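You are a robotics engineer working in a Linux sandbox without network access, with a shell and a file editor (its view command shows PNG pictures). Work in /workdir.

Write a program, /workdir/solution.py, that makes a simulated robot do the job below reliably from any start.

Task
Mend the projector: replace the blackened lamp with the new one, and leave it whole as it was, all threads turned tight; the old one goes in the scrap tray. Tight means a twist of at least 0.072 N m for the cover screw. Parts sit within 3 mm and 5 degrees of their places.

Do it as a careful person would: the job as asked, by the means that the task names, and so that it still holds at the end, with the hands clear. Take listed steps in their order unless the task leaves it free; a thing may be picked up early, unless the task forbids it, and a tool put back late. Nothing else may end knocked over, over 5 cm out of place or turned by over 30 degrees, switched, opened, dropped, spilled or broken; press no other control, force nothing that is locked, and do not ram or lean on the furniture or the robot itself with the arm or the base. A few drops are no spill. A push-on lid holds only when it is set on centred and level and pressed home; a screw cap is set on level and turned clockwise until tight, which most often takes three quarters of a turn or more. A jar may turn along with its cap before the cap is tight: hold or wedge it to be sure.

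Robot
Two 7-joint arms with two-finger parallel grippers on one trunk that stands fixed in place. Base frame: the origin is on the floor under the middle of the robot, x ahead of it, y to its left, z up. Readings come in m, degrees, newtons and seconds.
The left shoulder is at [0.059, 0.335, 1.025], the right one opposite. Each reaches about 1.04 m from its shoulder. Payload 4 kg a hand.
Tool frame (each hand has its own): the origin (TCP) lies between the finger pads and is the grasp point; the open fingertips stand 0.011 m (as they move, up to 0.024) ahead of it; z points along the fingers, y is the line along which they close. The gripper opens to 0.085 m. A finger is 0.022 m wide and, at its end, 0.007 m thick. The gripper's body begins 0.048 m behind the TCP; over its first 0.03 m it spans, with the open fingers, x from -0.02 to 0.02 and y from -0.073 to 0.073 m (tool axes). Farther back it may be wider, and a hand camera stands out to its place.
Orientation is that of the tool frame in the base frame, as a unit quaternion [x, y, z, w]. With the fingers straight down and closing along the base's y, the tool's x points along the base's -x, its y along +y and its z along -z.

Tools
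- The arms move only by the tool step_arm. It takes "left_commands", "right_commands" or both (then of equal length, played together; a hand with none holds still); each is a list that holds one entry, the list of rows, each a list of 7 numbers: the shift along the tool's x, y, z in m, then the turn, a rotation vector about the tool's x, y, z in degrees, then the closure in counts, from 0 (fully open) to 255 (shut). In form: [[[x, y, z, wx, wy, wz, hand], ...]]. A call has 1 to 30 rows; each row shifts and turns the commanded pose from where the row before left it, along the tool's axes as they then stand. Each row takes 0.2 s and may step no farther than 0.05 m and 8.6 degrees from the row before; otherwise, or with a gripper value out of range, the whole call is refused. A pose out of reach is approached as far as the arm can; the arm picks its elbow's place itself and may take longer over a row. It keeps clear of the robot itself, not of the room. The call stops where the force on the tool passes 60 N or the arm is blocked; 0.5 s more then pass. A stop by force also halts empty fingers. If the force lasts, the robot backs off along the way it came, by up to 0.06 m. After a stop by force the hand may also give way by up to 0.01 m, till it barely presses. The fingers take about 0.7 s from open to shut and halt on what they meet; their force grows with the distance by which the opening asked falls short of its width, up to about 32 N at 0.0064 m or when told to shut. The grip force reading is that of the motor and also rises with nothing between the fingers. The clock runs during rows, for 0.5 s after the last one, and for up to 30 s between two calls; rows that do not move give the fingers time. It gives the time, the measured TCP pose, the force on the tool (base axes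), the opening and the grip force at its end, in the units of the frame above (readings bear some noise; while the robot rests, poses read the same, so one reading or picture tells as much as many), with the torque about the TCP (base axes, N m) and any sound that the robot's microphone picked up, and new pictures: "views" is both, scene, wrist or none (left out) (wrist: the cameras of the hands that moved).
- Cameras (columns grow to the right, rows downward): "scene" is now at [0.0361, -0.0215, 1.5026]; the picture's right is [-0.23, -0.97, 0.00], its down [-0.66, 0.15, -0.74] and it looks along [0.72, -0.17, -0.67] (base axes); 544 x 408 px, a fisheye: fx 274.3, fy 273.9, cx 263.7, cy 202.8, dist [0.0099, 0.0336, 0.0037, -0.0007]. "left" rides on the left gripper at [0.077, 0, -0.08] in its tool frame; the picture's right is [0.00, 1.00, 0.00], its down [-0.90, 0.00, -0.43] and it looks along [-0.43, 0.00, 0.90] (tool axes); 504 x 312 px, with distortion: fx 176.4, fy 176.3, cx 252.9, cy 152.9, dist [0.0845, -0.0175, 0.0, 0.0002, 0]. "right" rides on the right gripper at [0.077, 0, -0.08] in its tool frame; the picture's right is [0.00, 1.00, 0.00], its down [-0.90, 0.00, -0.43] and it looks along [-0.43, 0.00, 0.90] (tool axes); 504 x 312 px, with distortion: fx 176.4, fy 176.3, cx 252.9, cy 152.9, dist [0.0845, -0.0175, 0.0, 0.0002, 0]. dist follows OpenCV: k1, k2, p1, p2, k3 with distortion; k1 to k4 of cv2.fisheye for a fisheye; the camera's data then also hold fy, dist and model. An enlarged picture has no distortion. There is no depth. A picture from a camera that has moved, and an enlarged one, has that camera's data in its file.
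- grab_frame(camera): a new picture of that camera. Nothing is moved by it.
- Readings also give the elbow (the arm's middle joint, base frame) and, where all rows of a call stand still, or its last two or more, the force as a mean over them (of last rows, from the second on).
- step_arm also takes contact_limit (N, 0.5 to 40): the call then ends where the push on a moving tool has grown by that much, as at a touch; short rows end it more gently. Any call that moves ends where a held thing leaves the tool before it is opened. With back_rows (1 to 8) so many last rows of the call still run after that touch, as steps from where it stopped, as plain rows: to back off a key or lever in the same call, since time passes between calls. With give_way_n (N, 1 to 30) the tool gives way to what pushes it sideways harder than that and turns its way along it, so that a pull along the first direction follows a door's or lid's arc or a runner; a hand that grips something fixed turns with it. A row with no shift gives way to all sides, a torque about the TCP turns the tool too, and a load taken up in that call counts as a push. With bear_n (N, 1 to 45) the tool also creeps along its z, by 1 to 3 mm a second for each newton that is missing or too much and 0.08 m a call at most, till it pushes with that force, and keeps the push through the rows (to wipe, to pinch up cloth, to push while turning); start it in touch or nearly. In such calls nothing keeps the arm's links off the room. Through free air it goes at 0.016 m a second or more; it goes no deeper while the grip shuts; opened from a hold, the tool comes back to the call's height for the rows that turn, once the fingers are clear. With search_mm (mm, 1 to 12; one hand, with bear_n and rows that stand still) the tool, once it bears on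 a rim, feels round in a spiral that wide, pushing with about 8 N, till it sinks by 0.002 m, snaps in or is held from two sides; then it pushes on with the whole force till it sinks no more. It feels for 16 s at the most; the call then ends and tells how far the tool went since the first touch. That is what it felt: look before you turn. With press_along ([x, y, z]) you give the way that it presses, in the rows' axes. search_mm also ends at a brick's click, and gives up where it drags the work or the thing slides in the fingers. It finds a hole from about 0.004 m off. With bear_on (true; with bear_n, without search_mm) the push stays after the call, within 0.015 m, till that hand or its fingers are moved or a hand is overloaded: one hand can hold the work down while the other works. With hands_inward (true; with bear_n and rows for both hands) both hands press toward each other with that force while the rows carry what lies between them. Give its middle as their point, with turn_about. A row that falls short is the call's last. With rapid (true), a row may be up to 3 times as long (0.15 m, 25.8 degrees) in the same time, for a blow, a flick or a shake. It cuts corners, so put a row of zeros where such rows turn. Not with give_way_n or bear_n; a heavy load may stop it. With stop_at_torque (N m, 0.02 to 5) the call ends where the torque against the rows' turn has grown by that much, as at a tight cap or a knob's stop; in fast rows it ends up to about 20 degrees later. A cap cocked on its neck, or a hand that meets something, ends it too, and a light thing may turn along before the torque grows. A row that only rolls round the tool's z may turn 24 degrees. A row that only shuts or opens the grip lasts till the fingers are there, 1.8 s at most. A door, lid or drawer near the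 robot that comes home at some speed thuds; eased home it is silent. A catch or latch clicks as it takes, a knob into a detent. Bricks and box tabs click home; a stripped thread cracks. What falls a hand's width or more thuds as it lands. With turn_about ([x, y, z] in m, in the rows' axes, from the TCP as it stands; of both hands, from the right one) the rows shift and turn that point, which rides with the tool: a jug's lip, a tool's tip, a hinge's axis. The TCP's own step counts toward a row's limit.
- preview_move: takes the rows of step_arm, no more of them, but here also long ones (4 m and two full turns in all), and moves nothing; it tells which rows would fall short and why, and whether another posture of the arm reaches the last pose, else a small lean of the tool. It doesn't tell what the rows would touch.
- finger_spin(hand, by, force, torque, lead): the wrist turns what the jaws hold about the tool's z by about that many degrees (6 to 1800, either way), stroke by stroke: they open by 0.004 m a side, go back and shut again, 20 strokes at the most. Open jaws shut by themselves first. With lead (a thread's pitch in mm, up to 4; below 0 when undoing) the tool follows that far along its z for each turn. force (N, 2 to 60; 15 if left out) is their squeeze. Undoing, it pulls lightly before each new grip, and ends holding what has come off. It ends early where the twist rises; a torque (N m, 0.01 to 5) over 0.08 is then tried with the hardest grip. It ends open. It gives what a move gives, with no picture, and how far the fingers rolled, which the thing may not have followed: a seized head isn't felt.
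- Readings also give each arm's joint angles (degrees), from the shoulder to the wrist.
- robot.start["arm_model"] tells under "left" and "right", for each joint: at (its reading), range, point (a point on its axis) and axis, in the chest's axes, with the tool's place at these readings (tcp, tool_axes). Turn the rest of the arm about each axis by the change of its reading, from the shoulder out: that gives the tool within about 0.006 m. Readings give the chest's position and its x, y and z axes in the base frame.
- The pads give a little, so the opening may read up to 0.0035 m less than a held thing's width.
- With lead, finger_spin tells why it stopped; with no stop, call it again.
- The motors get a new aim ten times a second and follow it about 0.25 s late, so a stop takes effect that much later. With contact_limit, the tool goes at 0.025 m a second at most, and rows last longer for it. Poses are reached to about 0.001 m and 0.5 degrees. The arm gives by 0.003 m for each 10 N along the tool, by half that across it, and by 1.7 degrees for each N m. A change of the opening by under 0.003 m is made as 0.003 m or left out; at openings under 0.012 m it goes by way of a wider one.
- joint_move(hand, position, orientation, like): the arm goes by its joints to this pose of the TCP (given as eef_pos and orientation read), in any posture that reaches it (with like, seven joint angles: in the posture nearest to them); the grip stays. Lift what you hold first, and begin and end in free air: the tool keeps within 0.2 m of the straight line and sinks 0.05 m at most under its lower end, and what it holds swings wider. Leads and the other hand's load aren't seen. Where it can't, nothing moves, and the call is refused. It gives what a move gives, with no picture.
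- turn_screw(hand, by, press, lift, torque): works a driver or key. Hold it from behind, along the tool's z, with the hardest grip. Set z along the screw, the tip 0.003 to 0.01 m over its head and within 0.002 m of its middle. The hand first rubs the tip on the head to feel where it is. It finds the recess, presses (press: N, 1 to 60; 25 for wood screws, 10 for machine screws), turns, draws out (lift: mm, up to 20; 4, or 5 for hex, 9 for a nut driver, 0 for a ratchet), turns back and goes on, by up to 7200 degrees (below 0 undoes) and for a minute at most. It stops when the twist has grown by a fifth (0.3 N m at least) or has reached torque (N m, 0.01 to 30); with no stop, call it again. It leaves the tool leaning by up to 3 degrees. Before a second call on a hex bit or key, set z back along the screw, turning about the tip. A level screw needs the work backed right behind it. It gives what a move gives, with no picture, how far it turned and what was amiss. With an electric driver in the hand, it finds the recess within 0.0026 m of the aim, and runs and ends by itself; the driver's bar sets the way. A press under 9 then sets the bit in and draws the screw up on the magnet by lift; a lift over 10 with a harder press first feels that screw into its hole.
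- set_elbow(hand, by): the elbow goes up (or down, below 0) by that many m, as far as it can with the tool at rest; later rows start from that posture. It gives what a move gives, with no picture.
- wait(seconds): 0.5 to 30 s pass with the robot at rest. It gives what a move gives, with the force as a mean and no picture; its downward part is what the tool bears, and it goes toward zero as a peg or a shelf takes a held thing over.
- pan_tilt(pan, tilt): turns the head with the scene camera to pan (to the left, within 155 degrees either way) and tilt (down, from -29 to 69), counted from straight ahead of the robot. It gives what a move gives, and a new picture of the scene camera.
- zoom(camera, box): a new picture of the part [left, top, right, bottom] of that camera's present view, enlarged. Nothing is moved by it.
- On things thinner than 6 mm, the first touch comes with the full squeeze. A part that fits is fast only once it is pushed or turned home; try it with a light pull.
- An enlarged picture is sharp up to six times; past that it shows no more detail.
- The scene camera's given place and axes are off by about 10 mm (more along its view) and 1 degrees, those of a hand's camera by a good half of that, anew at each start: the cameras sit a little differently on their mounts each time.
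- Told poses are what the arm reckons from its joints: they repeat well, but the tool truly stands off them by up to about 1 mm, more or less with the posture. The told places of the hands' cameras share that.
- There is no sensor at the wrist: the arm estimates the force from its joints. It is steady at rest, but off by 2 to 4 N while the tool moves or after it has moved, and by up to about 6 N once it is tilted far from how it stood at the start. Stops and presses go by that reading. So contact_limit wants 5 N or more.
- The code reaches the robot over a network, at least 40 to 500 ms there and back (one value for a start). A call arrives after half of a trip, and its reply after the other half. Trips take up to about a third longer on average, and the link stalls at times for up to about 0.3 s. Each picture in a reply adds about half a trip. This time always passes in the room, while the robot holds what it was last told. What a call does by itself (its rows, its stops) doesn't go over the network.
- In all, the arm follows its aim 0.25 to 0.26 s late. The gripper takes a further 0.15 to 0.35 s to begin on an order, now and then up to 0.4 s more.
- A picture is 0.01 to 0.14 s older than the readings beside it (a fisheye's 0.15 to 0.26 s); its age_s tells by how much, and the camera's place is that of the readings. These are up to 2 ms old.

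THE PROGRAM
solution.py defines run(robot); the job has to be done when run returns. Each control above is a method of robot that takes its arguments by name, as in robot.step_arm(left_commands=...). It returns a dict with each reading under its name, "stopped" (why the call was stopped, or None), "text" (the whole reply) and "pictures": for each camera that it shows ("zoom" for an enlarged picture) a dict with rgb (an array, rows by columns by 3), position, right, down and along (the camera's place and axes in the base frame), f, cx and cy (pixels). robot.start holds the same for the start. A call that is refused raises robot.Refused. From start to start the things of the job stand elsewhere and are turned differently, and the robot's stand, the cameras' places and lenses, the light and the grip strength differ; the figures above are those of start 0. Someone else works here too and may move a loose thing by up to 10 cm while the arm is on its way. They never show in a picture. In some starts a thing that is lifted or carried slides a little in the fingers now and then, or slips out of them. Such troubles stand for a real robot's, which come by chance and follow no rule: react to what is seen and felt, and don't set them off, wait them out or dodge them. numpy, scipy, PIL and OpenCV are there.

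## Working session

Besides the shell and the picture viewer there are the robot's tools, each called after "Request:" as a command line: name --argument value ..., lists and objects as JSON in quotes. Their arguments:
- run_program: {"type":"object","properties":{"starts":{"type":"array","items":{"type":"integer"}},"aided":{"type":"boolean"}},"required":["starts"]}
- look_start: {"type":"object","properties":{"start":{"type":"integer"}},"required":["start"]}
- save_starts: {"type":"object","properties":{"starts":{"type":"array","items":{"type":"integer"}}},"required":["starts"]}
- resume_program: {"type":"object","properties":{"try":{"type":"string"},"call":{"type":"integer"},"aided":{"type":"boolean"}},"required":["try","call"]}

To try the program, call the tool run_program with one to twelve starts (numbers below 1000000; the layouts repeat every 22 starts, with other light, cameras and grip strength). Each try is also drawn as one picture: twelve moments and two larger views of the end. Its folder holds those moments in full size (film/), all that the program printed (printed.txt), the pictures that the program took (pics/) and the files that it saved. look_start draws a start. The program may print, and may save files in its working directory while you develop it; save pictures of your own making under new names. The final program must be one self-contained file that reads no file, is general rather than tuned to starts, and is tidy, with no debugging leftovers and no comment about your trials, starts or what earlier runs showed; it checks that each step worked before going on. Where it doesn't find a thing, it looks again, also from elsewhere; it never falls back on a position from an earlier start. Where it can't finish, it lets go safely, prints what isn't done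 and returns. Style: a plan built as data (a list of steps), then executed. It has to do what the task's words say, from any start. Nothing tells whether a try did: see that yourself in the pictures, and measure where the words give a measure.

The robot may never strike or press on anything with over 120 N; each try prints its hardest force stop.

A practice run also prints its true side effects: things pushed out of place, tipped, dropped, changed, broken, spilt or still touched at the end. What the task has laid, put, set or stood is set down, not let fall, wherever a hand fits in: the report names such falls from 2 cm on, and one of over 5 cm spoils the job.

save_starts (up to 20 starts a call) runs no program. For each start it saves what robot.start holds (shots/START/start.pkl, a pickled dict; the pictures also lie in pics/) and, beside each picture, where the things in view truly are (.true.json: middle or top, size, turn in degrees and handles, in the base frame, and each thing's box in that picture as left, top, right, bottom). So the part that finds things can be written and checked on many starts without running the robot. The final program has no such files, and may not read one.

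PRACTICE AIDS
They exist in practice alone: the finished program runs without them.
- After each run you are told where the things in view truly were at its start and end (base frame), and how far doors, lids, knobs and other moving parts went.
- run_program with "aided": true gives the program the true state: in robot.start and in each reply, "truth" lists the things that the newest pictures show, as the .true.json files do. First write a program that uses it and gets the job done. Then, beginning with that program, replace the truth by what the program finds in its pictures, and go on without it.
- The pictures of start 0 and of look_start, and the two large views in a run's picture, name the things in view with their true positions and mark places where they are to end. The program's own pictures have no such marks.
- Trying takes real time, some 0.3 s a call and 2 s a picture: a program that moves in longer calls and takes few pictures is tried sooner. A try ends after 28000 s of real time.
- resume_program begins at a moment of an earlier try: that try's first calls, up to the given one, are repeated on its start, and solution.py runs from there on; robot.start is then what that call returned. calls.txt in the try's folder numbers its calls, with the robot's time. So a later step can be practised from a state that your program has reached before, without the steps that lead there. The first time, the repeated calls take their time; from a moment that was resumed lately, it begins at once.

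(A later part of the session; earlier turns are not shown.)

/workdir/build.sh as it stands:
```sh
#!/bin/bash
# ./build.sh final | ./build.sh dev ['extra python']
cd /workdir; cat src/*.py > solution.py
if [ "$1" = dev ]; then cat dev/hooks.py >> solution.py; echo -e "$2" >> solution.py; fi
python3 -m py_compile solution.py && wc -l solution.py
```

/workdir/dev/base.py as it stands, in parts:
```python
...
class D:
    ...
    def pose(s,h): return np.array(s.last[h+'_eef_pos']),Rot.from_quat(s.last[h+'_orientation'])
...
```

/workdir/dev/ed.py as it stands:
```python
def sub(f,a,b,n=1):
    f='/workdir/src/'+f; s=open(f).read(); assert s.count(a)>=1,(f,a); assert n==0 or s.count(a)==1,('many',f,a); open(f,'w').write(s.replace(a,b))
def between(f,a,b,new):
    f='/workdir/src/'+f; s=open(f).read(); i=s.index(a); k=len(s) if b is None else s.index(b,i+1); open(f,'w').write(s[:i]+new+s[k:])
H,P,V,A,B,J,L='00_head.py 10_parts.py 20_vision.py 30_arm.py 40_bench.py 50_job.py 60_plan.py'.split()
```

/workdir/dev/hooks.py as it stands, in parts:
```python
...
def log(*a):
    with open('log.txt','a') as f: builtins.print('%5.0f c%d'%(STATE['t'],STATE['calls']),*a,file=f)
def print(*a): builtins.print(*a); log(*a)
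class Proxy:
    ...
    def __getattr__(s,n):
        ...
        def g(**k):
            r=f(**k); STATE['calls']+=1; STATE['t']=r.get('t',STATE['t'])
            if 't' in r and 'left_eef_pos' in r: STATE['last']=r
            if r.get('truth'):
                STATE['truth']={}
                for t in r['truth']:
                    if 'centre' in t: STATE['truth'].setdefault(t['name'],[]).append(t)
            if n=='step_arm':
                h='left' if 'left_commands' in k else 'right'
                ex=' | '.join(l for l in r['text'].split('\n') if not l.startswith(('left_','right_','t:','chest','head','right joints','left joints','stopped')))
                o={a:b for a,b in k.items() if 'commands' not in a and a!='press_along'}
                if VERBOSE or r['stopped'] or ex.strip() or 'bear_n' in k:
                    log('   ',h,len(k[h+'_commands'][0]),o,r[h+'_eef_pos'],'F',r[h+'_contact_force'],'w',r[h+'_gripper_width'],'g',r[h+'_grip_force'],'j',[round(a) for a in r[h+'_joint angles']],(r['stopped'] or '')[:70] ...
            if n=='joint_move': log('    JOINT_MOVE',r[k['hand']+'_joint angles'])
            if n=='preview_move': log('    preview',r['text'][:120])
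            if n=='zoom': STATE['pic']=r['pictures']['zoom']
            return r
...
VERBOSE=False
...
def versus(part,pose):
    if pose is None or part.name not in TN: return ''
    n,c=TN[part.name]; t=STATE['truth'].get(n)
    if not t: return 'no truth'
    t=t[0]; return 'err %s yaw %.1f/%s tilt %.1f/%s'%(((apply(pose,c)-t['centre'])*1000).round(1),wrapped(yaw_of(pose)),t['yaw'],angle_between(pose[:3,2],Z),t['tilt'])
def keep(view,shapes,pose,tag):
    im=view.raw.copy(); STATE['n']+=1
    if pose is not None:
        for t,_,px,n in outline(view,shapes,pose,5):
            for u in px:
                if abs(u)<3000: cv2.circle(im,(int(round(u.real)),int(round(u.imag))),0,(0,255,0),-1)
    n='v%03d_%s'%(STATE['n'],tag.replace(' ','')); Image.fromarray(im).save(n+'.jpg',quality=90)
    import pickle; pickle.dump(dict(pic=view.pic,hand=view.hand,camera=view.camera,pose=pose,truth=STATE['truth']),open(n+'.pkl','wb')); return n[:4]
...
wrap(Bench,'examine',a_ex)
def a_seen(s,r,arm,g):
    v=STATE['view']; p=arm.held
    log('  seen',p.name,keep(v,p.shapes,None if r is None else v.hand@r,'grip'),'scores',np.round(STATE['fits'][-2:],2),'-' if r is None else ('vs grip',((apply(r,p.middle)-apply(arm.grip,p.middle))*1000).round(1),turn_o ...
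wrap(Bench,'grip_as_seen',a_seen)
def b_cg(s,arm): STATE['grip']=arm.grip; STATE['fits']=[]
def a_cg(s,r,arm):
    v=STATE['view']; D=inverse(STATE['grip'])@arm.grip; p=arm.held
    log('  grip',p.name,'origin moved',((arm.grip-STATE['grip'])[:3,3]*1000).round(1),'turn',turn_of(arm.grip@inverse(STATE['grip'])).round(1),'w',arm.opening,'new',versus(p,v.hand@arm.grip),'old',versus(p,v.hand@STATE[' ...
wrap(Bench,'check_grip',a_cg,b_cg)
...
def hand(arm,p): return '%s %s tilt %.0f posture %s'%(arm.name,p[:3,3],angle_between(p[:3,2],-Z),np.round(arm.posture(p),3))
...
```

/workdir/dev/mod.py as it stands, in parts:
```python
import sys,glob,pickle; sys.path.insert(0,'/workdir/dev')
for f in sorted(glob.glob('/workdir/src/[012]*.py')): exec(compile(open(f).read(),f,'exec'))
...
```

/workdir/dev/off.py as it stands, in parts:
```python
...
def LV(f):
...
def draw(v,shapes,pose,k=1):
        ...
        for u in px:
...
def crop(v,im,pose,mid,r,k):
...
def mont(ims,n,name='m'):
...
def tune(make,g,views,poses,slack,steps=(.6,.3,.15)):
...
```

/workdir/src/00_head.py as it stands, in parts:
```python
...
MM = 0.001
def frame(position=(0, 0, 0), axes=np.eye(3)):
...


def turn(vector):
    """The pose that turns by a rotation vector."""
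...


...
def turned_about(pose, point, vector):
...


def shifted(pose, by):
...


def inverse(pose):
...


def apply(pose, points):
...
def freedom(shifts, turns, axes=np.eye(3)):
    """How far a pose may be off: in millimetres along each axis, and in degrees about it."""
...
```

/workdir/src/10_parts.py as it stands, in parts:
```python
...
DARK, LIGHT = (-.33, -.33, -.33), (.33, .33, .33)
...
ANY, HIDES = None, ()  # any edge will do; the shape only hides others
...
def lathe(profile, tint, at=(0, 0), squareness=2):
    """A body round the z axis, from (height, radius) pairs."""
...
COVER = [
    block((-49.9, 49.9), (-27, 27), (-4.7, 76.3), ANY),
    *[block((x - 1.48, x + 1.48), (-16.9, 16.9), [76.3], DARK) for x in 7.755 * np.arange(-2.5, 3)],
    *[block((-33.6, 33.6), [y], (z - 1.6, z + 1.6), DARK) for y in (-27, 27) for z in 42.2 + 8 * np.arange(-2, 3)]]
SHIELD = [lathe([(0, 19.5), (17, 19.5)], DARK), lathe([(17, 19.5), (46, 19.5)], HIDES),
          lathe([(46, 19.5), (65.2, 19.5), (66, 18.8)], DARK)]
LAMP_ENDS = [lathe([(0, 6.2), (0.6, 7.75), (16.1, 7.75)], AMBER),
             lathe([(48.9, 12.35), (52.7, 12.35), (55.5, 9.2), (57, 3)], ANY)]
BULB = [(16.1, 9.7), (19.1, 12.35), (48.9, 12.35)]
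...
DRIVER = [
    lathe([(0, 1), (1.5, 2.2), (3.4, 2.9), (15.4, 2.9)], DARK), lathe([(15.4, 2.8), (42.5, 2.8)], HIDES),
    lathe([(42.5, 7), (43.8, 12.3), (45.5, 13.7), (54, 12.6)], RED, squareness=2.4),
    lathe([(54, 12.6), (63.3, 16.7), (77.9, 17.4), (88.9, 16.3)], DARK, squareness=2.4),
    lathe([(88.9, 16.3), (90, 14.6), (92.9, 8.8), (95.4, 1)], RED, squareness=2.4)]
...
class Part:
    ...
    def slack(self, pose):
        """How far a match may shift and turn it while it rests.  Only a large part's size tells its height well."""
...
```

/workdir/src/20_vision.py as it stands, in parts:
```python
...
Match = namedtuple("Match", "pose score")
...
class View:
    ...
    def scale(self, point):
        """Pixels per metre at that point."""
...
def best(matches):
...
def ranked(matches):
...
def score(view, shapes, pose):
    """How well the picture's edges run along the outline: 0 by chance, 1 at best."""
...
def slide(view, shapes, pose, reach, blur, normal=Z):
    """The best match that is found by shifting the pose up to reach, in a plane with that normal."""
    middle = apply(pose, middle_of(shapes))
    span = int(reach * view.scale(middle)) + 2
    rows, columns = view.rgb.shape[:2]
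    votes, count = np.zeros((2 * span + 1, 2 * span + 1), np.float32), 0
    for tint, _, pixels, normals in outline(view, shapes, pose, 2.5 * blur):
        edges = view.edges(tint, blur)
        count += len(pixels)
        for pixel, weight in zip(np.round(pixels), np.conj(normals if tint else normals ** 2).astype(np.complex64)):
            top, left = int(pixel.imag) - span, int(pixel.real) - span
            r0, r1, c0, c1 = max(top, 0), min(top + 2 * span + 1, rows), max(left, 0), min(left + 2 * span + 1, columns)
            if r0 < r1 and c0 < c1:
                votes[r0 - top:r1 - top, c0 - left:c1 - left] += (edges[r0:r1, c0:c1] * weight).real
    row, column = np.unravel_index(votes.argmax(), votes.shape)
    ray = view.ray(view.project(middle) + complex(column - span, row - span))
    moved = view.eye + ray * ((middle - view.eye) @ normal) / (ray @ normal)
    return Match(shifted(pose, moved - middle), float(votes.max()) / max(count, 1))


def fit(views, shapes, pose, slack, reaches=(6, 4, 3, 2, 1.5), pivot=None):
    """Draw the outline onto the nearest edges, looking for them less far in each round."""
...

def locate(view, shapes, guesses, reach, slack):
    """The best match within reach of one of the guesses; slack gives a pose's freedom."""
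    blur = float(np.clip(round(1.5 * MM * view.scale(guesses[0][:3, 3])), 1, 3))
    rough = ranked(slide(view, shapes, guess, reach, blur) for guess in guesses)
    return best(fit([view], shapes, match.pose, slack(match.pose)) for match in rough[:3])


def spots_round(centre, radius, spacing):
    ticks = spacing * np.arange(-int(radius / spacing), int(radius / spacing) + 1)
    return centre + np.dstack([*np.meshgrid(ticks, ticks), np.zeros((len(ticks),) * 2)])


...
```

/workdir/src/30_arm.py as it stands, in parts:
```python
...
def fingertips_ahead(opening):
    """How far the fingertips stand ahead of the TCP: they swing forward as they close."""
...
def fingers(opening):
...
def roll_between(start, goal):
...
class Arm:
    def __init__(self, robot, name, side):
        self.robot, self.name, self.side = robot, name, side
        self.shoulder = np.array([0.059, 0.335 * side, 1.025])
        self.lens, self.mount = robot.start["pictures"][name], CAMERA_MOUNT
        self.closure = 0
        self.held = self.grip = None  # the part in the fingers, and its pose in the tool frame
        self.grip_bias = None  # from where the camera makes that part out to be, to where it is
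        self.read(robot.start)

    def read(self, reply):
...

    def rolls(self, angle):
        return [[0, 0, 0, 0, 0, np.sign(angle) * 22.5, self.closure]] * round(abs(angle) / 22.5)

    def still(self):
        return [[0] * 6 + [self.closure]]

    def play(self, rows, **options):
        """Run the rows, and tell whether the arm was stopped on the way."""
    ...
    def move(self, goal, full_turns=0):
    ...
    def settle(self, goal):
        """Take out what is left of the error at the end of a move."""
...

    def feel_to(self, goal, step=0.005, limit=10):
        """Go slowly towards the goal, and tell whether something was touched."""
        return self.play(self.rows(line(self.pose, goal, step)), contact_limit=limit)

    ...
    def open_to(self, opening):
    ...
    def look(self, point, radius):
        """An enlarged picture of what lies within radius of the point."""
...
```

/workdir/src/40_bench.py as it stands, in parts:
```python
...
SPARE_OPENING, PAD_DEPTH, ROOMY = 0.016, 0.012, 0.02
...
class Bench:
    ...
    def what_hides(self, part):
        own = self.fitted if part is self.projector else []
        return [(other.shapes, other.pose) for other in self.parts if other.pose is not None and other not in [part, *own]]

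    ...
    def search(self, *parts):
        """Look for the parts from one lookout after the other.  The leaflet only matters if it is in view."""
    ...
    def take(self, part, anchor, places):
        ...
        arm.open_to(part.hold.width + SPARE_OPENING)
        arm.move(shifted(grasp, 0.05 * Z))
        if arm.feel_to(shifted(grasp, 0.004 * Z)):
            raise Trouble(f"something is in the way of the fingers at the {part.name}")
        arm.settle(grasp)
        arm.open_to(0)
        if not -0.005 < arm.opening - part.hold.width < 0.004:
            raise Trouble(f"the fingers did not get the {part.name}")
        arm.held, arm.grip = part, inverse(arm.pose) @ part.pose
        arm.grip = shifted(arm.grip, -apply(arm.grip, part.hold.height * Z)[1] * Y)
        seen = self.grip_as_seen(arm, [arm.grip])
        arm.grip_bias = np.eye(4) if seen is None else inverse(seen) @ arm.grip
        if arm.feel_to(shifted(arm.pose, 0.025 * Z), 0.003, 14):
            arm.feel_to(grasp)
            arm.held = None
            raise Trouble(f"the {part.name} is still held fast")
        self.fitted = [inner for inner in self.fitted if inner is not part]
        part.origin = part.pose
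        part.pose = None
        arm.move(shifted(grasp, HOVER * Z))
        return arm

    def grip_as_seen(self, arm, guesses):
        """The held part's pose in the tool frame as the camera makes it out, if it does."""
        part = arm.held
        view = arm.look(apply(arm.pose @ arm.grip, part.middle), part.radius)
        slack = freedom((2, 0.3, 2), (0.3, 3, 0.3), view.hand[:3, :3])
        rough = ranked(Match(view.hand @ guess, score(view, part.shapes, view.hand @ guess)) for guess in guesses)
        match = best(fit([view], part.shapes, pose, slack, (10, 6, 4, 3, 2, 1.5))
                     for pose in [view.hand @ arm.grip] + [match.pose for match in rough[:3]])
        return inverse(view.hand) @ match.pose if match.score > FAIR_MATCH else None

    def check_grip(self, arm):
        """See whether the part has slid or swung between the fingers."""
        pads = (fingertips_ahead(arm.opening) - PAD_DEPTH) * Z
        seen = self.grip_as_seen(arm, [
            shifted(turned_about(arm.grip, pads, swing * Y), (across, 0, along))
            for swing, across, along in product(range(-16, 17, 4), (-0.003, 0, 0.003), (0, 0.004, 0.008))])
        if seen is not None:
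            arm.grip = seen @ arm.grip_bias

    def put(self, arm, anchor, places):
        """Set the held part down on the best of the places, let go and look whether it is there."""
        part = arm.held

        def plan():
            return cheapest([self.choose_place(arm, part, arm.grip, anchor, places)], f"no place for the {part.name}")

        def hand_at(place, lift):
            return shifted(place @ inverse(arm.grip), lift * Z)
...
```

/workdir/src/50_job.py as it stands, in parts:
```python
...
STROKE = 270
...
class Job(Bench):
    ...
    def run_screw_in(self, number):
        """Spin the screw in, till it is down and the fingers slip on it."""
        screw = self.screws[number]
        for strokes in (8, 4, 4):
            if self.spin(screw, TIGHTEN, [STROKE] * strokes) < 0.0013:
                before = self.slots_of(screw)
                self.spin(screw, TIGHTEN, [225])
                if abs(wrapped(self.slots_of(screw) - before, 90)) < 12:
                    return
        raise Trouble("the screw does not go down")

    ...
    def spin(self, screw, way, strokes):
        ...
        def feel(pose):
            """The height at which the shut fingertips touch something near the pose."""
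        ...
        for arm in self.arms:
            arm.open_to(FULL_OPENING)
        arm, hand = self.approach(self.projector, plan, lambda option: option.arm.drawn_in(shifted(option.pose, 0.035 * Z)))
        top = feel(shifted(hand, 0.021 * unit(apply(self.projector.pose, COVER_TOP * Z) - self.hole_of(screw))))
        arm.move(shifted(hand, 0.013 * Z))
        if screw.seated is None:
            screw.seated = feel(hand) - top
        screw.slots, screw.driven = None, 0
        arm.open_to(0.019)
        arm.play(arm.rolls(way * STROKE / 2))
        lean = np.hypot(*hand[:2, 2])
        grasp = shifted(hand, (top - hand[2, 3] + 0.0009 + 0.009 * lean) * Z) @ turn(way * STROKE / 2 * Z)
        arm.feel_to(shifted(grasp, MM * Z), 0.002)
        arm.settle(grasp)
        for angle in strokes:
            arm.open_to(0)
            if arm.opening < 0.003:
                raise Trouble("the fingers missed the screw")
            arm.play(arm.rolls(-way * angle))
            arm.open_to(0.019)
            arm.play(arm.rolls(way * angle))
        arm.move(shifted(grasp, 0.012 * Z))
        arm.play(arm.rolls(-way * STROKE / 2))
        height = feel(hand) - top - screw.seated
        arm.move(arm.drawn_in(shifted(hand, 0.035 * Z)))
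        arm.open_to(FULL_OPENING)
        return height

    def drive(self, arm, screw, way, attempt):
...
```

View /workdir/pics/m.png

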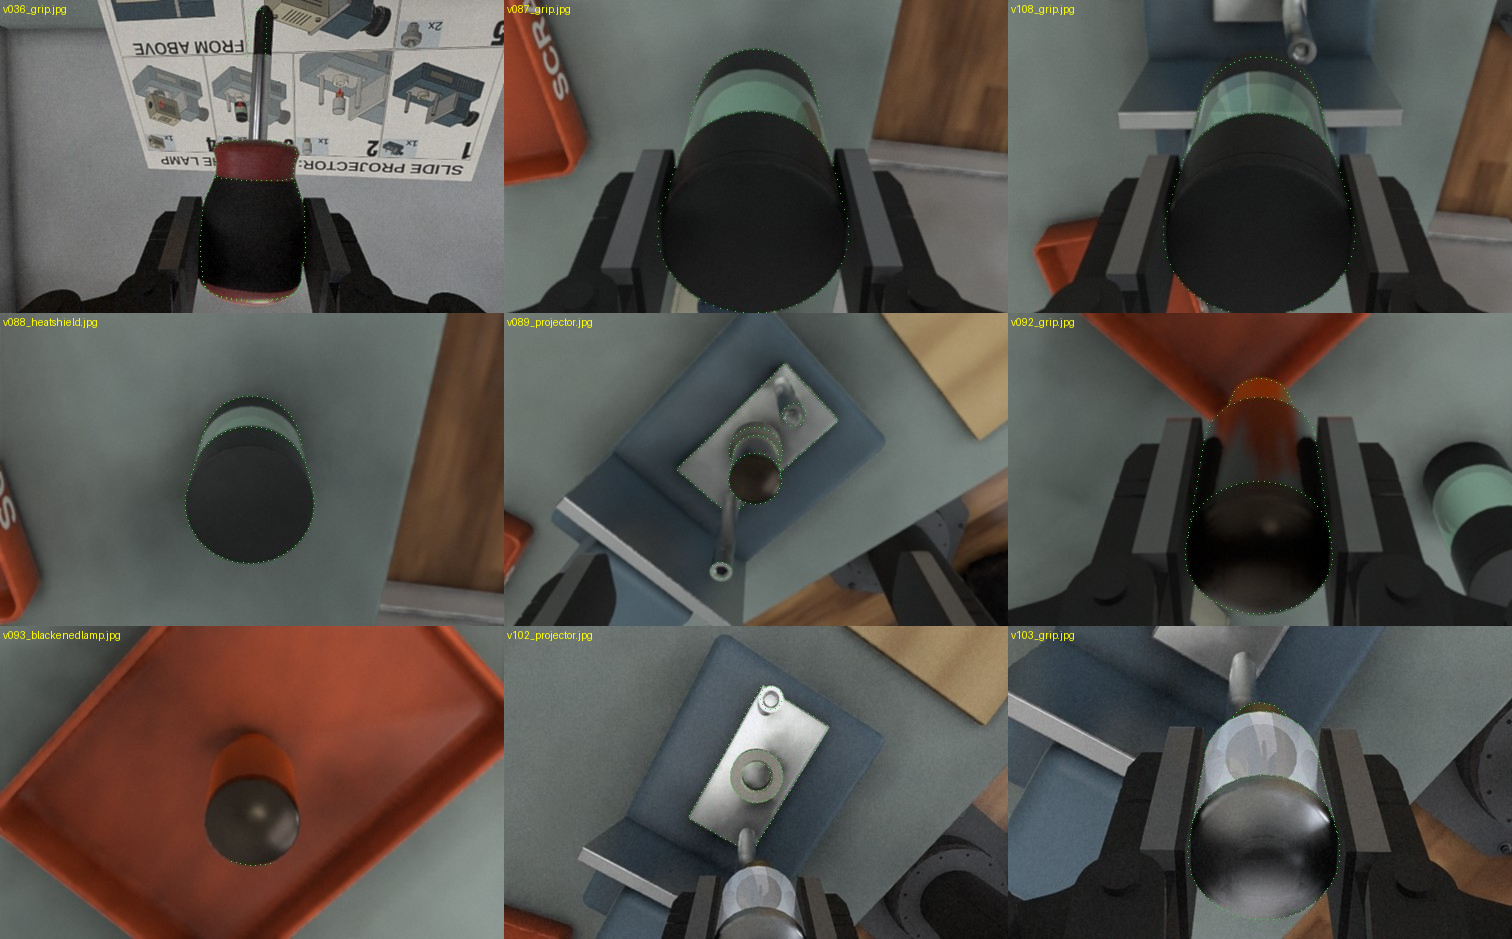

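```bash
cd /workdir && python3 - <<'E'
import sys; sys.path.insert(0,'/workdir/dev')
from ed import *
sub(P,'lathe([(17, 19.5), (46, 19.5)], HIDES)','lathe([(17, 19.5), (46, 19.5)], ANY)')
sub(V,'/ max(count, 1))','/ max(count, 15))')
between(V,'def locate(','def spots_round(','''def locate(view, shapes, guesses, reach, slack):
    """The best match within reach of one of the guesses, the likeliest first; slack gives a pose's freedom."""
    blur = float(np.clip(round(1.5 * MM * view.scale(guesses[0][:3, 3])), 1, 3))
    rough = ranked(slide(view, shapes, guess, reach, blur) for guess in guesses)
    return best(fit([view], shapes, pose, slack(pose)) for pose in [guesses[0]] + [match.pose for match in rough[:3]])


''')
sub(B,'''        own = self.fitted if part is self.projector else []
        return [(other.shapes, other.pose) for other in self.parts if other.pose is not None and other not in [part, *own]]''',
'''        but = [part, self.tray, *(self.fitted if part is self.projector else [])]
        return [(other.shapes, other.pose) for other in self.parts if other.pose is not None and other not in but]''')
E
cat > /tmp/a.py <<'E'
exec(open('/workdir/dev/off.py').read())
SH={'screwdriver':(DRIVER,'stubby screwdriver',(-.0028,0,.0477),.0355),'heat shield':(SHIELD,'heat shield',(0,0,.033),.039),'cover':(COVER,'lamp cover',(0,0,.0358),.054),'new lamp':([*LAMP_ENDS,lathe(BULB,LIGHT)],'lamp',(0,0,.0285),.0248),'blackened lamp':([*LAMP_ENDS,lathe(BULB,DARK)],'blackened lamp',(0,0,.0285),.0248)}
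import re
for run in ('034_start0',):
  for l in open(f'/workdir/runs/{run}/log.txt'):
    m=re.search(r'seen (.*) (v\d+) ',l)
    if not m: continue
    S,tn,c,w=SH[m[1]]; v=LV(f'/workdir/runs/{run}/{m[2]}_grip.pkl'); v.in_the_way=[(fingers(w),v.hand)]
    if v.pose is None: continue
    t=v.truth[tn][0]; o=[]
    for sl in(((2,1,2),(1,3,2)),((1,.5,1),(.3,1,1))):
        r=fit([v],S,v.pose,freedom(*sl,v.hand[:3,:3]),(10,6,4,3,2,1.5)); r=fit([v],S,r.pose,freedom(*sl,v.hand[:3,:3]),(10,6,4,3,2,1.5))
        o.append('%.2f %s axis %s'%(r.score,((apply(r.pose,c)-t['centre'])@v.hand[:3,:3]*1000).round(1),np.degrees(r.pose[:3,2]).round(1)[:2] if r.pose[2,2]>.9 else ''))
    print(m[1][:8],m[2],*o,'true tilt',t['tilt'])
E
python3 /tmp/a.py
```

```text
screwdri v034 0.74 [-1.4  0.6 -0.6] axis  0.74 [-1.4  0.6 -0.6] axis  true tilt 0
screwdri v036 0.87 [-1.1 -0.1  0.8] axis [ 0.4 -2.5] 0.87 [-1.1 -0.1  0.8] axis [ 0.3 -2.4] true tilt 84
screwdri v038 0.88 [-1.6  0.9  0.3] axis [ 1.  -2.7] 0.88 [-1.6  0.9  0.3] axis [ 1.  -2.7] true tilt 83
screwdri v039 0.87 [-1.   0.4 -0.4] axis  0.86 [-1.   0.4 -0.4] axis  true tilt 1
screwdri v046 0.74 [-1.8  0.1 -0. ] axis  0.74 [-1.8  0.1 -0. ] axis  true tilt 3
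screwdri v048 0.83 [-0.4  0.2  0.5] axis [ 0.4 -2.4] 0.83 [-0.4  0.2  0.5] axis [ 0.4 -2.4] true tilt 83
screwdri v050 0.86 [-1.3  0.1  0.3] axis [-0.  -2.2] 0.86 [-1.3  0.1  0.3] axis [-0.  -2.2] true tilt 84
screwdri v051 0.85 [-1.4  0.3  0.1] axis  0.85 [-1.4  0.3  0.1] axis  true tilt 4
screwdri v058 0.74 [-1.3 -0.3  0.2] axis  0.74 [-1.3 -0.3  0.2] axis  true tilt 3
screwdri v060 0.85 [-1.5  0.9 -0.4] axis [ 0.5 -1.4] 0.85 [-1.5  0.9 -0.4] axis [ 0.5 -1.4] true tilt 83
screwdri v062 0.85 [-1.3 -0.   0.5] axis [ 0.9 -0.7] 0.85 [-1.4 -0.1  0.6] axis [ 0.9 -0.7] true tilt 83
screwdri v063 0.85 [-1.3  0.3  0.2] axis  0.85 [-1.3  0.3  0.2] axis  true tilt 5
screwdri v070 0.71 [-1.1 -0.1  0.4] axis  0.71 [-1.1 -0.1  0.4] axis  true tilt 1
screwdri v072 0.88 [-1.1  0.9  0.2] axis [0.7 0.3] 0.88 [-1.1  0.9  0.2] axis [0.7 0.3] true tilt 84
screwdri v073 0.89 [-1.4 -0.3 -0.6] axis  0.89 [-1.5 -0.2 -0.6] axis  true tilt 1
cover v081 0.98 [-0.3 -0.3 -0.5] axis [-0.1  0.2] 0.98 [-0.3 -0.3 -0.5] axis [-0.1  0.2] true tilt 0
cover v082 0.98 [-0.2 -0.9 -1.1] axis [-0.5  0.3] 0.98 [-0.2 -0.9 -1.1] axis [-0.5  0.3] true tilt 0
heat shi v086 0.72 [ 1.7 -0.  -2. ] axis [ 0.  -1.2] 0.71 [ 1.7 -0.  -1.9] axis [ 0.  -1.1] true tilt 0
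heat shi v087 0.72 [ 1.3 -0.2 -1.8] axis [-0. -1.] 0.72 [ 1.3 -0.2 -1.8] axis [-0. -1.] true tilt 0
blackene v090 0.71 [-1.1  0.6  0.9] axis [ 1.6 -0.8] 0.69 [-0.7  0.7  0.7] axis [ 1.3 -0.5] true tilt 0
blackene v092 0.77 [-0.5  0.2 -0.1] axis [ 0.2 -0.2] 0.77 [-0.5  0.1 -0.1] axis [ 0.2 -0.3] true tilt 0
new lamp v101 0.80 [-1.1 -1.   0.2] axis [0.1 0.1] 0.79 [-1.1 -1.   0.2] axis [0.1 0.1] true tilt 0
new lamp v103 0.81 [-1.2 -0.1  0.9] axis [ 0.  -0.3] 0.80 [-1.2 -0.1  0.9] axis [-0.  -0.3] true tilt 0
heat shi v106 0.67 [ 0.9 -0.1 -2. ] axis [-0.1 -1.2] 0.65 [ 0.8 -0.1 -1.9] axis [-0.2 -1.1] true tilt 0
heat shi v108 0.48 [ 1.3  0.4 -1.9] axis [ 0.2 -2.2] 0.48 [ 1.3  0.4 -1.9] axis [ 0.2 -2.2] true tilt 0
cover v111 0.98 [ 0.2 -0.8 -0.3] axis [-0.3  0.1] 0.98 [ 0.2 -0.8 -0.3] axis [-0.2  0.1] true tilt 0
cover v113 0.98 [-0.3 -0.1 -0. ] axis [-0.3  0.2] 0.98 [-0.3 -0.1 -0. ] axis [-0.3  0.2] true tilt 0
screwdri v132 0.75 [-1.7  0.7 -0.3] axis  0.75 [-1.7  0.8 -0.4] axis  true tilt 0
screwdri v134 0.88 [-0.   1.   1.2] axis [0.4 0.7] 0.88 [-0.   1.   1.2] axis [0.4 0.6] true tilt 83
screwdri v136 0.86 [-0.4  0.1  0.5] axis [ 0.2 -0.5] 0.86 [-0.4  0.1  0.6] axis [ 0.2 -0.4] true tilt 84
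screwdri v137 0.87 [-2.   0.2 -0.6] axis  0.87 [-2.   0.2 -0.6] axis  true tilt 1
```

```bash
cd /workdir && cat > /tmp/a.py <<'E'
exec(open('/workdir/dev/off.py').read())
vs=[LV(glob.glob(f'/workdir/runs/034_start0/v{n}_*.pkl')[0]) for n in('086','087','106','108','088','105')]
for v in vs[:4]: v.in_the_way=[(fingers(.039),v.hand)]
print(vs[0].truth['heat shield'],vs[4].truth['heat shield'])
ps=[frame(np.array(v.truth['heat shield'][0]['centre'])-.0325*Z) for v in vs]
def make(g): return [lathe([(0,g[5]),(g[6],g[0]),(g[1],g[0])],DARK),lathe([(g[1],g[2]),(g[3],g[2])],ANY),lathe([(g[3],g[0]),(g[4],g[0]),(66,g[7])],DARK)]
ps=[fit([v],SHIELD,P,freedom((2,2,0),(0,0,0))).pose for v,P in zip(vs,ps)]
g,ps=tune(make,[19.5,17,19.5,46,65.2,19,.5,18.8],vs,ps,freedom((2,2,0),(0,0,0)),(1,.5,.25,.12)); print(g); S=make(g)
ims=[]
for v,P in zip(vs,ps):
    r=fit([v],S,P,freedom((2,1,2),(1,3,2),v.hand[:3,:3])); print(round(score(v,S,P),2),round(r.score,2),((r.pose-P)[:3,3]*1000).round(1),np.degrees(r.pose[:2,2]).round(1))
    v.raw=(255*(v.raw/255)**.6).astype(np.uint8); ims.append(crop(v,draw(v,S,P,2),P,(0,0,.04),300,2))
mont([ims[1],ims[3],ims[4]],3)
E
python3 /tmp/a.py
```

```text
[{'name': 'heat shield', 'centre': [0.646, -0.004, 0.84], 'size': [0.039, 0.039, 0.066], 'yaw': -82.0, 'tilt': 0, 'foot_top_z': [0.807, 0.873]}] [{'name': 'heat shield', 'centre': [0.557, 0.256, 0.773], 'size': [0.039, 0.039, 0.066], 'yaw': -83.0, 'tilt': 0, 'foot_top_z': [0.74, 0.806]}]
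[19.5  17.   19.5  44.12 65.45 19.   -0.5  18.3 ]
0.73 0.72 [ 0.  -0.1  0.2] [-0.1 -0.1]
0.74 0.74 [ 0.1 -0.1  0.1] [-0.2 -0. ]
0.68 0.68 [ 0.2 -0.1  0.2] [-0.3 -0.1]
0.48 0.49 [0.1 0.1 0. ] [-0.1 -0.3]
0.85 0.85 [ 0.1 -0.  -0.3] [-0.1  0.2]
0.85 0.84 [ 0.1  0.1 -0.7] [-0.1  0.2]
```

View /workdir/pics/m.png

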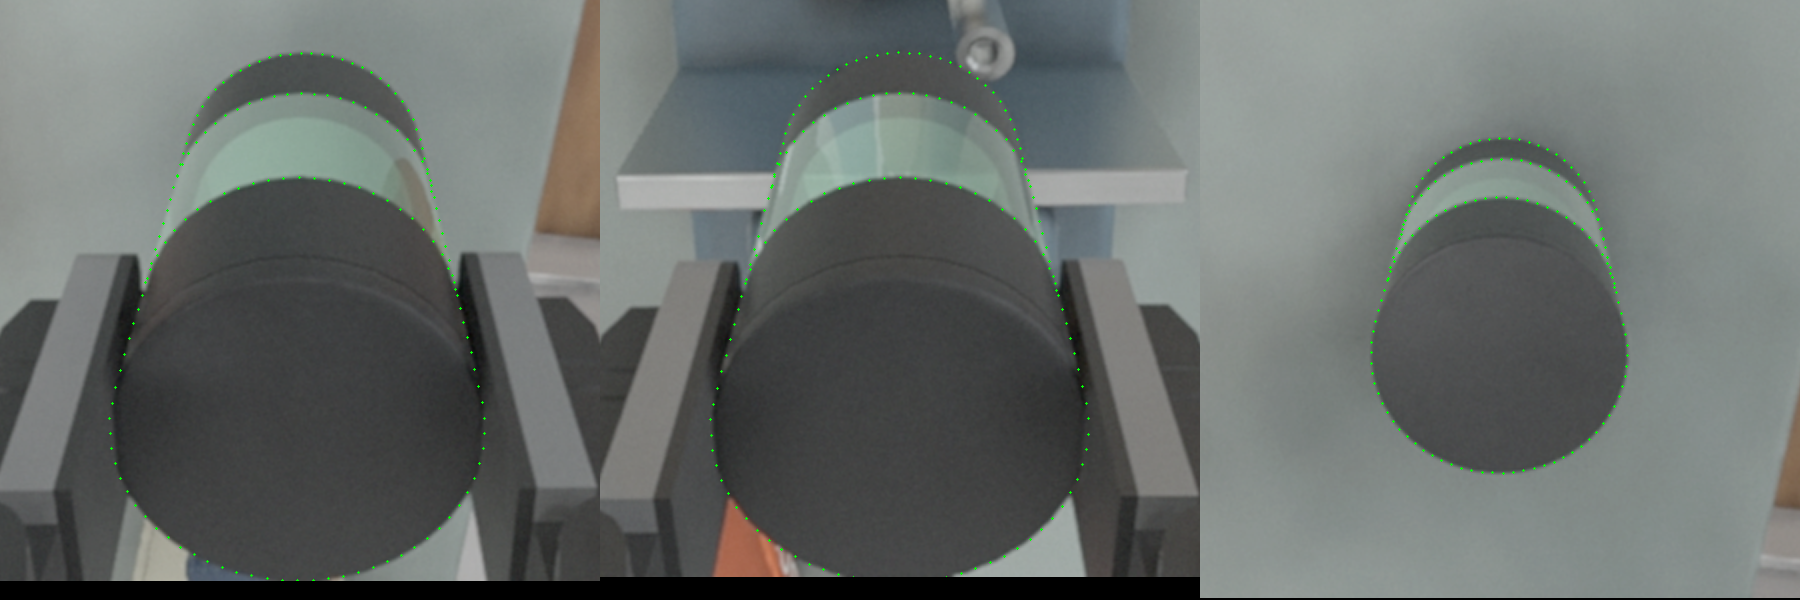

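```bash
cd /workdir && python3 - <<'E'
import sys; sys.path.insert(0,'/workdir/dev')
from ed import *
between(P,'SHIELD =','LAMP_ENDS','''SHIELD = [lathe([(0, 19.5), (17.5, 19.5)], DARK), lathe([(17.5, 19.5), (44.6, 19.5)], ANY),
          lathe([(44.6, 19.5), (65.7, 19.5), (66, 18.3)], DARK)]
''')
sub(A,'''        self.grip_bias = None  # from where the camera makes that part out to be, to where it is
''','')
between(B,'        arm.held, arm.grip = part, inverse(arm.pose)','        if arm.feel_to(shifted(arm.pose, 0.025','''        arm.held, arm.grip = part, inverse(arm.pose) @ part.pose
''')
between(B,'    def grip_as_seen(','    def put(','''    def check_grip(self, arm):
        """Measure how the part sits in the fingers: it may have slid or swung between them."""
        part, pads = arm.held, (fingertips_ahead(arm.opening) - PAD_DEPTH) * Z
        view = arm.look(apply(arm.pose @ arm.grip, part.middle), 1.1 * part.radius)
        slack = freedom((2, 1, 2), (1, 3, 2), view.hand[:3, :3])
        guesses = [view.hand @ shifted(turned_about(arm.grip, pads, swing * Y), (across, 0, along))
                   for swing, across, along in product(range(-20, 21, 4), (-0.004, 0, 0.004), (-0.004, 0, 0.004, 0.008))]
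        rough = ranked(Match(guess, score(view, part.shapes, guess)) for guess in guesses)
        match = best(fit([view], part.shapes, pose, slack, (14, 10, 6, 4, 3, 2, 1.5))
                     for pose in [view.hand @ arm.grip] + [match.pose for match in rough[:4]])
        if match.score > 0.4:
            arm.grip = inverse(view.hand) @ match.pose

''')
between(A,'    def rolls(','    def still(','')
sub(A,'''    def feel_to(''','''    def roll_to(self, pose, way):
        """Roll the hand that way about its own axis, till it is turned like the pose."""
        angle = way * ((way * roll_between(self.pose, pose) + 10) % 360 - 10)
        count = 1 + int(abs(angle) / 23)
        self.play([[0, 0, 0, 0, 0, round(angle / count, 2), self.closure]] * count)

    def feel_to(''')
between(J,'        arm.open_to(0.019)\n        arm.play(arm.rolls(way * STROKE / 2))','        height = feel(hand)','''        lean = np.hypot(*hand[:2, 2])
        grasp = shifted(hand, (top - hand[2, 3] + 0.0009 + 0.009 * lean) * Z) @ turn(way * STROKE / 2 * Z)
        arm.open_to(0.019)
        arm.roll_to(grasp, way)
        arm.feel_to(shifted(grasp, MM * Z), 0.002)
        arm.settle(grasp)
        for angle in strokes:
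            arm.open_to(0)
            if arm.opening > 0.003:
                arm.roll_to(grasp @ turn(-way * angle * Z), -way)
            lost_hold = arm.opening < 0.003
            arm.open_to(0.019)
            arm.roll_to(grasp, way)
            if lost_hold:
                break
        arm.move(shifted(grasp, 0.012 * Z))
        arm.roll_to(hand, -way)
''')
sub(J,'< 0.0013:','< 0.0008:')
s=open('/workdir/dev/hooks.py').read()
a=s.index('def a_seen('); b=s.index('def b_cg(')
s=s[:a]+s[b:]
s=s.replace("log('  grip',p.name,'origin moved'","log('  grip',p.name,keep(v,p.shapes,v.hand@arm.grip,'grip'),'sc %.2f'%max(STATE['fits']),'moved'").replace(",'old',versus(p,v.hand@STATE['grip'])","")
s=s.replace("'w',r[h+'_gripper_width']","'T',r[h+'_ft_torque'][2],'w',r[h+'_gripper_width']")
s=s.replace("                if VERBOSE or r['stopped']","                if VERBOSE or STATE.get('more',0)>0 or r['stopped']").replace("            if n=='joint_move'","            if n=='step_arm': STATE['more']=2 if 'bear_n' in k and len(k[h+'_commands'][0])>10 else STATE.get('more',0)-1\n            if n=='joint_move'")
open('/workdir/dev/hooks.py','w').write(s)
E
./build.sh dev 'ATTEMPTS=2'
```

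```text
1434 solution.py
```

Request:
run_program --starts '[1,2,3,6,10,13,16,19,20,21]' --aided true

```text
start 1: the program crashed; ended at 21 s after 18 calls; force stops 0; side effects: none; picture: runs/035_start1/film.png
truly, at the start (base frame, m): projector middle [0.535, 0.442, 0.81], turned -62.0 degrees; lamp middle [0.819, 0.433, 0.776], turned -78.0 degrees; lamp cover middle [0.562, 0.389, 0.843], turned -62.0 degrees; cover screw middle [0.532, 0.414, 0.882], turned -62.0 degrees; scrap tray top [0.437, 0.664, 0.744], turned -56.0 degrees; scrap tray middle [0.437, 0.664, 0.752], turned -56.0 degrees; stubby screwdriver middle [0.755, 0.325, 0.764], turned -50.0 degrees
truly, at the end (base frame, m): projector middle [0.535, 0.442, 0.81], turned -62.0 degrees; lamp middle [0.819, 0.433, 0.776], turned -78.0 degrees; lamp cover middle [0.562, 0.389, 0.843], turned -62.0 degrees; cover screw middle [0.592, 0.364, 0.882], turned -62.0 degrees; cover screw middle [0.532, 0.414, 0.882], turned -62.0 degrees; scrap tray top [0.437, 0.664, 0.744], turned -56.0 degrees; stubby screwdriver middle [0.755, 0.325, 0.764], turned -50.0 degrees; projector board middle [0.79, 0.276, 0.75], turned -50.0 degrees
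Traceback (most recent call last):
  File "solution.py", line 1430, in run
    try: _run(Proxy(robot))
         ~~~~^^^^^^^^^^^^^^
  File "solution.py", line 1327, in run
    trouble = perform(job, step, robot.Refused)
  File "solution.py", line 1318, in perform
    return step.action(job, *step.arguments)
           ~~~~~~~~~~~^^^^^^^^^^^^^^^^^^^^^^
  File "solution.py", line 1426, in act
    try: getattr(job,st.action.__name__)(*a)
         ~~~~~~~~~~~~~~~~~~~~~~~~~~~~~~~^^^^
  File "solution.py", line 1085, in survey
    self.search(self.projector, self.leaflet, self.tray, self.driver, self.new_lamp)
    ~~~~~~~~~~~^^^^^^^^^^^^^^^^^^^^^^^^^^^^^^^^^^^^^^^^^^^^^^^^^^^^^^^^^^^^^^^^^^^^^
  File "solution.py", line 881, in search
    if self.verify(part, [match for match in matches if match.score > CLEAR_MATCH or len(tour) < 7]):
       ~~~~~~~~~~~^^^^^^^^^^^^^^^^^^^^^^^^^^^^^^^^^^^^^^^^^^^^^^^^^^^^^^^^^^^^^^^^^^^^^^^^^^^^^^^^^^
  File "solution.py", line 839, in verify
    option = self.viewpoint(part, match.pose, apply(match.pose, part.middle), 0.22 + 2 * part.radius, (30, 45, 15))
  File "solution.py", line 806, in viewpoint
    cost = self.effort(arm, hand, FULL_OPENING, obstacles, 0) + slants.index(slant)
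           ~~~~~~~~~~~^^^^^^^^^^^^^^^^^^^^^^^^^^^^^^^^^^^^^^^
  File "solution.py", line 779, in effort
    gap = clearance(boxes, obstacles)
  File "solution.py", line 696, in clearance
    apart = np.maximum(boxes.min(axis=1)[:, None] - obstacles.max(axis=1), obstacles.min(axis=1) - boxes.max(axis=1)[:, None])
                                                    ~~~~~~~~~~~~~^^^^^^^^
numpy.exceptions.AxisError: axis 1 is out of bounds for array of dimension 1

start 2: the program ran to its end; ended at 618 s after 342 calls; force stops 0; side effects: none; picture: runs/035_start2/film.png
truly, at the start (base frame, m): projector middle [0.596, 0.149, 0.81], turned -76.0 degrees; lamp middle [0.843, -0.049, 0.752], turned -90.0 degrees; lamp cover middle [0.611, 0.091, 0.843], turned -76.0 degrees; cover screw middle [0.587, 0.123, 0.882], turned -76.0 degrees; scrap tray top [0.671, 0.38, 0.744], turned -122.0 degrees; scrap tray middle [0.671, 0.38, 0.752], turned -122.0 degrees
truly, at the end (base frame, m): projector middle [0.596, 0.149, 0.81], turned -76.0 degrees; lamp middle [0.843, -0.049, 0.752], turned -90.0 degrees; heat shield middle [0.662, 0.561, 0.773], turned -77.0 degrees; lamp cover middle [0.501, 0.526, 0.781], turned -77.0 degrees; cover screw middle [0.479, 0.557, 0.82], turned 44.0 degrees; blackened lamp middle [0.672, 0.382, 0.772], turned 57.0 degrees; scrap tray top [0.671, 0.38, 0.744], turned -122.0 degrees; stubby screwdriver middle [0.655, -0.109, 0.764], turned -89.0 degrees; projector board middle [0.651, -0.169, 0.75], turned -89.0 degrees; scrap tray middle [0.671, 0.38, 0.752], turned -122.0 degrees
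Could not fit the new lamp: no hand can take the new lamp to its place.

start 3: the program ran to its end; ended at 263 s after 182 calls; force stops 0; side effects: pj driver is still touched; picture: runs/035_start3/film.png
truly, at the start (base frame, m): projector middle [0.655, 0.04, 0.81], turned -117.0 degrees; lamp middle [0.842, -0.182, 0.776], turned -92.0 degrees; lamp cover middle [0.628, -0.013, 0.843], turned -117.0 degrees; scrap tray top [0.715, 0.288, 0.744], turned -92.0 degrees
truly, at the end (base frame, m): projector middle [0.655, 0.04, 0.81], turned -117.0 degrees; lamp middle [0.841, -0.182, 0.776], turned -92.0 degrees; lamp cover middle [0.628, -0.013, 0.843], turned -117.0 degrees; cover screw middle [0.631, 0.026, 0.882], turned -84.0 degrees; scrap tray top [0.715, 0.288, 0.744], turned -92.0 degrees; stubby screwdriver middle [0.632, 0.021, 0.96], turned -95.0 degrees; scrap tray middle [0.715, 0.288, 0.752], turned -92.0 degrees; projector board middle [0.721, -0.263, 0.75], turned -92.0 degrees; projector leaflet middle [1.033, 0.008, 0.873], turned -99.0 degrees
Could not break the cover screws loose: no place for the screwdriver.

start 6: the program ran to its end; ended at 562 s after 308 calls; force stops 0; side effects: pj cover is still touched; picture: runs/035_start6/film.png
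truly, at the start (base frame, m): projector middle [0.696, 0.137, 0.81], turned -116.0 degrees; lamp middle [0.73, -0.056, 0.776], turned 50.0 degrees; lamp cover middle [0.67, 0.084, 0.843], turned -116.0 degrees; scrap tray top [0.724, 0.367, 0.744], turned -107.0 degrees; stubby screwdriver middle [0.682, -0.105, 0.764], turned -87.0 degrees; projector board middle [0.68, -0.166, 0.75], turned -87.0 degrees
truly, at the end (base frame, m): projector middle [0.696, 0.137, 0.81], turned -116.0 degrees; lamp middle [0.752, -0.36, 0.768], turned 57.0 degrees; heat shield middle [0.67, 0.084, 0.84], turned -116.0 degrees; lamp cover middle [0.607, 0.564, 0.794], turned -90.0 degrees; cover screw middle [0.621, 0.543, 0.842], turned 180.0 degrees; cover screw middle [0.594, 0.612, 0.821], turned 23.0 degrees; scrap tray top [0.724, 0.367, 0.744], turned -107.0 degrees; scrap tray middle [0.724, 0.367, 0.752], turned -107.0 degrees
Could not take the cover off: the cover does not rest on the table.

start 10: the program ran to its end; ended at 586 s after 335 calls; force stops 0; side effects: none; picture: runs/035_start10/film.png
truly, at the start (base frame, m): projector middle [0.523, 0.428, 0.81], turned -45.0 degrees; lamp middle [0.841, 0.478, 0.752], turned 145.0 degrees; lamp cover middle [0.565, 0.386, 0.843], turned -45.0 degrees; cover screw middle [0.601, 0.371, 0.882], turned -45.0 degrees; cover screw middle [0.529, 0.401, 0.882], turned -45.0 degrees; scrap tray top [0.48, 0.657, 0.744], turned -41.0 degrees; scrap tray middle [0.48, 0.657, 0.752], turned -41.0 degrees
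truly, at the end (base frame, m): projector middle [0.523, 0.428, 0.81], turned -45.0 degrees; lamp middle [0.841, 0.478, 0.752], turned 145.0 degrees; heat shield middle [0.77, 0.499, 0.773], turned -14.0 degrees; lamp cover middle [0.693, 0.634, 0.781], turned 14.0 degrees; blackened lamp middle [0.48, 0.656, 0.772], turned -40.0 degrees; scrap tray top [0.48, 0.657, 0.744], turned -41.0 degrees; stubby screwdriver middle [0.762, 0.325, 0.764], turned -38.0 degrees; projector board middle [0.808, 0.284, 0.75], turned -36.0 degrees
Could not fit the new lamp: no hand can take the new lamp to its place.

start 13: the program ran to its end; ended at 509 s after 303 calls; force stops 0; side effects: none; picture: runs/035_start13/film.png
truly, at the start (base frame, m): projector middle [0.701, 0.141, 0.81], turned -77.0 degrees; lamp middle [0.594, -0.044, 0.776], turned 70.0 degrees; lamp cover middle [0.714, 0.083, 0.843], turned -77.0 degrees; scrap tray top [0.724, 0.377, 0.744], turned -110.0 degrees; stubby screwdriver middle [0.655, -0.092, 0.764], turned -89.0 degrees; projector board middle [0.651, -0.152, 0.75], turned -89.0 degrees
truly, at the end (base frame, m): projector middle [0.701, 0.141, 0.81], turned -77.0 degrees; lamp middle [0.52, 0.466, 0.768], turned 69.0 degrees; lamp cover middle [0.714, 0.083, 0.843], turned -77.0 degrees; cover screw middle [0.737, 0.051, 0.882], turned -26.0 degrees; cover screw middle [0.691, 0.115, 0.882], turned -32.0 degrees; scrap tray top [0.724, 0.377, 0.744], turned -110.0 degrees; stubby screwdriver middle [0.656, -0.092, 0.764], turned -90.0 degrees; projector leaflet middle [0.975, 0.17, 0.873], turned -91.0 degrees; projector board middle [0.651, -0.152, 0.75], turned -89.0 degrees; scrap tray middle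 [0.724, 0.377, 0.752], turned -110.0 degrees
Could not undo the first screw: the screw does not come up.

start 16: the program ran to its end; ended at 360 s after 277 calls; force stops 0; side effects: pj driver is still touched; picture: runs/035_start16/film.png
truly, at the start (base frame, m): projector middle [0.552, 0.443, 0.81], turned -31.0 degrees; lamp middle [0.675, 0.317, 0.776], turned -106.0 degrees; lamp cover middle [0.603, 0.412, 0.843], turned -31.0 degrees; cover screw middle [0.642, 0.407, 0.882], turned -31.0 degrees; cover screw middle [0.564, 0.418, 0.882], turned -31.0 degrees; scrap tray top [0.431, 0.69, 0.744], turned -32.0 degrees; scrap tray middle [0.431, 0.69, 0.752], turned -32.0 degrees
truly, at the end (base frame, m): projector middle [0.552, 0.443, 0.81], turned -31.0 degrees; lamp middle [0.676, 0.317, 0.776], turned -107.0 degrees; lamp cover middle [0.603, 0.412, 0.843], turned -31.0 degrees; cover screw middle [0.642, 0.407, 0.882], turned 14.0 degrees; cover screw middle [0.564, 0.418, 0.882], turned -10.0 degrees; scrap tray top [0.431, 0.69, 0.744], turned -32.0 degrees; stubby screwdriver middle [0.562, 0.421, 0.954], turned 137.0 degrees; scrap tray middle [0.431, 0.69, 0.752], turned -32.0 degrees; projector board middle [0.807, 0.285, 0.75], turned -47.0 degrees; projector leaflet middle [0.829, 0.684, 0.873], turned -49.0 degrees
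Could not break the cover screws loose: the arm cannot swing the driver round the screw.

start 19: the program ran to its end; ended at 886 s after 484 calls; force stops 0; side effects: pj shield is still touched; picture: runs/035_start19/film.png
truly, at the start (base frame, m): projector middle [0.599, 0.03, 0.81], turned -111.0 degrees; lamp middle [0.824, -0.186, 0.768], turned 0.0 degrees; lamp cover middle [0.577, -0.026, 0.843], turned -111.0 degrees; scrap tray top [0.712, 0.265, 0.744], turned -92.0 degrees
truly, at the end (base frame, m): projector middle [0.598, 0.03, 0.81], turned -112.0 degrees; lamp middle [0.574, -0.014, 0.841], turned -94.0 degrees; heat shield middle [0.513, -0.717, 1.061], turned 133.0 degrees; lamp cover middle [0.57, 0.436, 0.781], turned -112.0 degrees; blackened lamp middle [0.712, 0.265, 0.772], turned 79.0 degrees; scrap tray top [0.712, 0.265, 0.744], turned -92.0 degrees; scrap tray middle [0.712, 0.265, 0.752], turned -92.0 degrees
Could not put the heat shield back: found no projector.

start 20: the program ran to its end; ended at 730 s after 354 calls; force stops 0; side effects: none; picture: runs/035_start20/film.png
truly, at the start (base frame, m): projector middle [0.693, -0.06, 0.81], turned -78.0 degrees; lamp middle [0.837, -0.314, 0.753], turned -97.0 degrees; lamp cover middle [0.705, -0.118, 0.843], turned -78.0 degrees; cover screw middle [0.683, -0.086, 0.882], turned -78.0 degrees; scrap tray top [0.676, 0.17, 0.744], turned -100.0 degrees; stubby screwdriver middle [0.672, -0.315, 0.764], turned -95.0 degrees; projector board middle [0.661, -0.374, 0.75], turned -95.0 degrees; scrap tray middle [0.676, 0.17, 0.752], turned -100.0 degrees
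truly, at the end (base frame, m): projector middle [0.693, -0.06, 0.81], turned -78.0 degrees; lamp middle [0.837, -0.314, 0.753], turned -97.0 degrees; heat shield middle [0.553, 0.097, 0.773], turned -78.0 degrees; lamp cover middle [0.613, -0.425, 0.789], turned -78.0 degrees; cover screw middle [0.591, -0.394, 0.828], turned 48.0 degrees; blackened lamp middle [0.674, 0.13, 0.756], turned -46.0 degrees; scrap tray top [0.675, 0.17, 0.744], turned -100.0 degrees; stubby screwdriver middle [0.671, -0.314, 0.764], turned -95.0 degrees; projector board middle [0.661, -0.374, 0.75], turned -95.0 degrees
Could not fit the new lamp: no hand can take the new lamp to its place.

start 21: the program ran to its end; ended at 556 s after 323 calls; force stops 0; side effects: pj cover is still touched; picture: runs/035_start21/film.png
truly, at the start (base frame, m): projector middle [0.707, 0.136, 0.81], turned -99.0 degrees; lamp middle [0.715, -0.073, 0.776], turned 23.0 degrees; lamp cover middle [0.698, 0.078, 0.843], turned -99.0 degrees; scrap tray top [0.68, 0.396, 0.744], turned -121.0 degrees; stubby screwdriver middle [0.663, -0.094, 0.764], turned -86.0 degrees; projector board middle [0.662, -0.154, 0.75], turned -86.0 degrees; scrap tray middle [0.68, 0.396, 0.752], turned -121.0 degrees
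truly, at the end (base frame, m): projector middle [0.706, 0.136, 0.81], turned -100.0 degrees; lamp middle [0.708, -0.363, 0.768], turned 23.0 degrees; lamp cover middle [0.695, 0.078, 0.843], turned -100.0 degrees; cover screw middle [0.704, 0.039, 0.885], turned -45.0 degrees; cover screw middle [0.687, 0.116, 0.885], turned 30.0 degrees; scrap tray top [0.68, 0.396, 0.744], turned -121.0 degrees; stubby screwdriver middle [0.664, -0.093, 0.764], turned -87.0 degrees; projector board middle [0.662, -0.154, 0.75], turned -86.0 degrees; projector leaflet middle [0.972, 0.084, 0.873], turned -80.0 degrees; scrap tray middle [0.68, 0.396, 0.752], turned -121.0 degrees
Could not take the cover off: the cover is still held fast.
```

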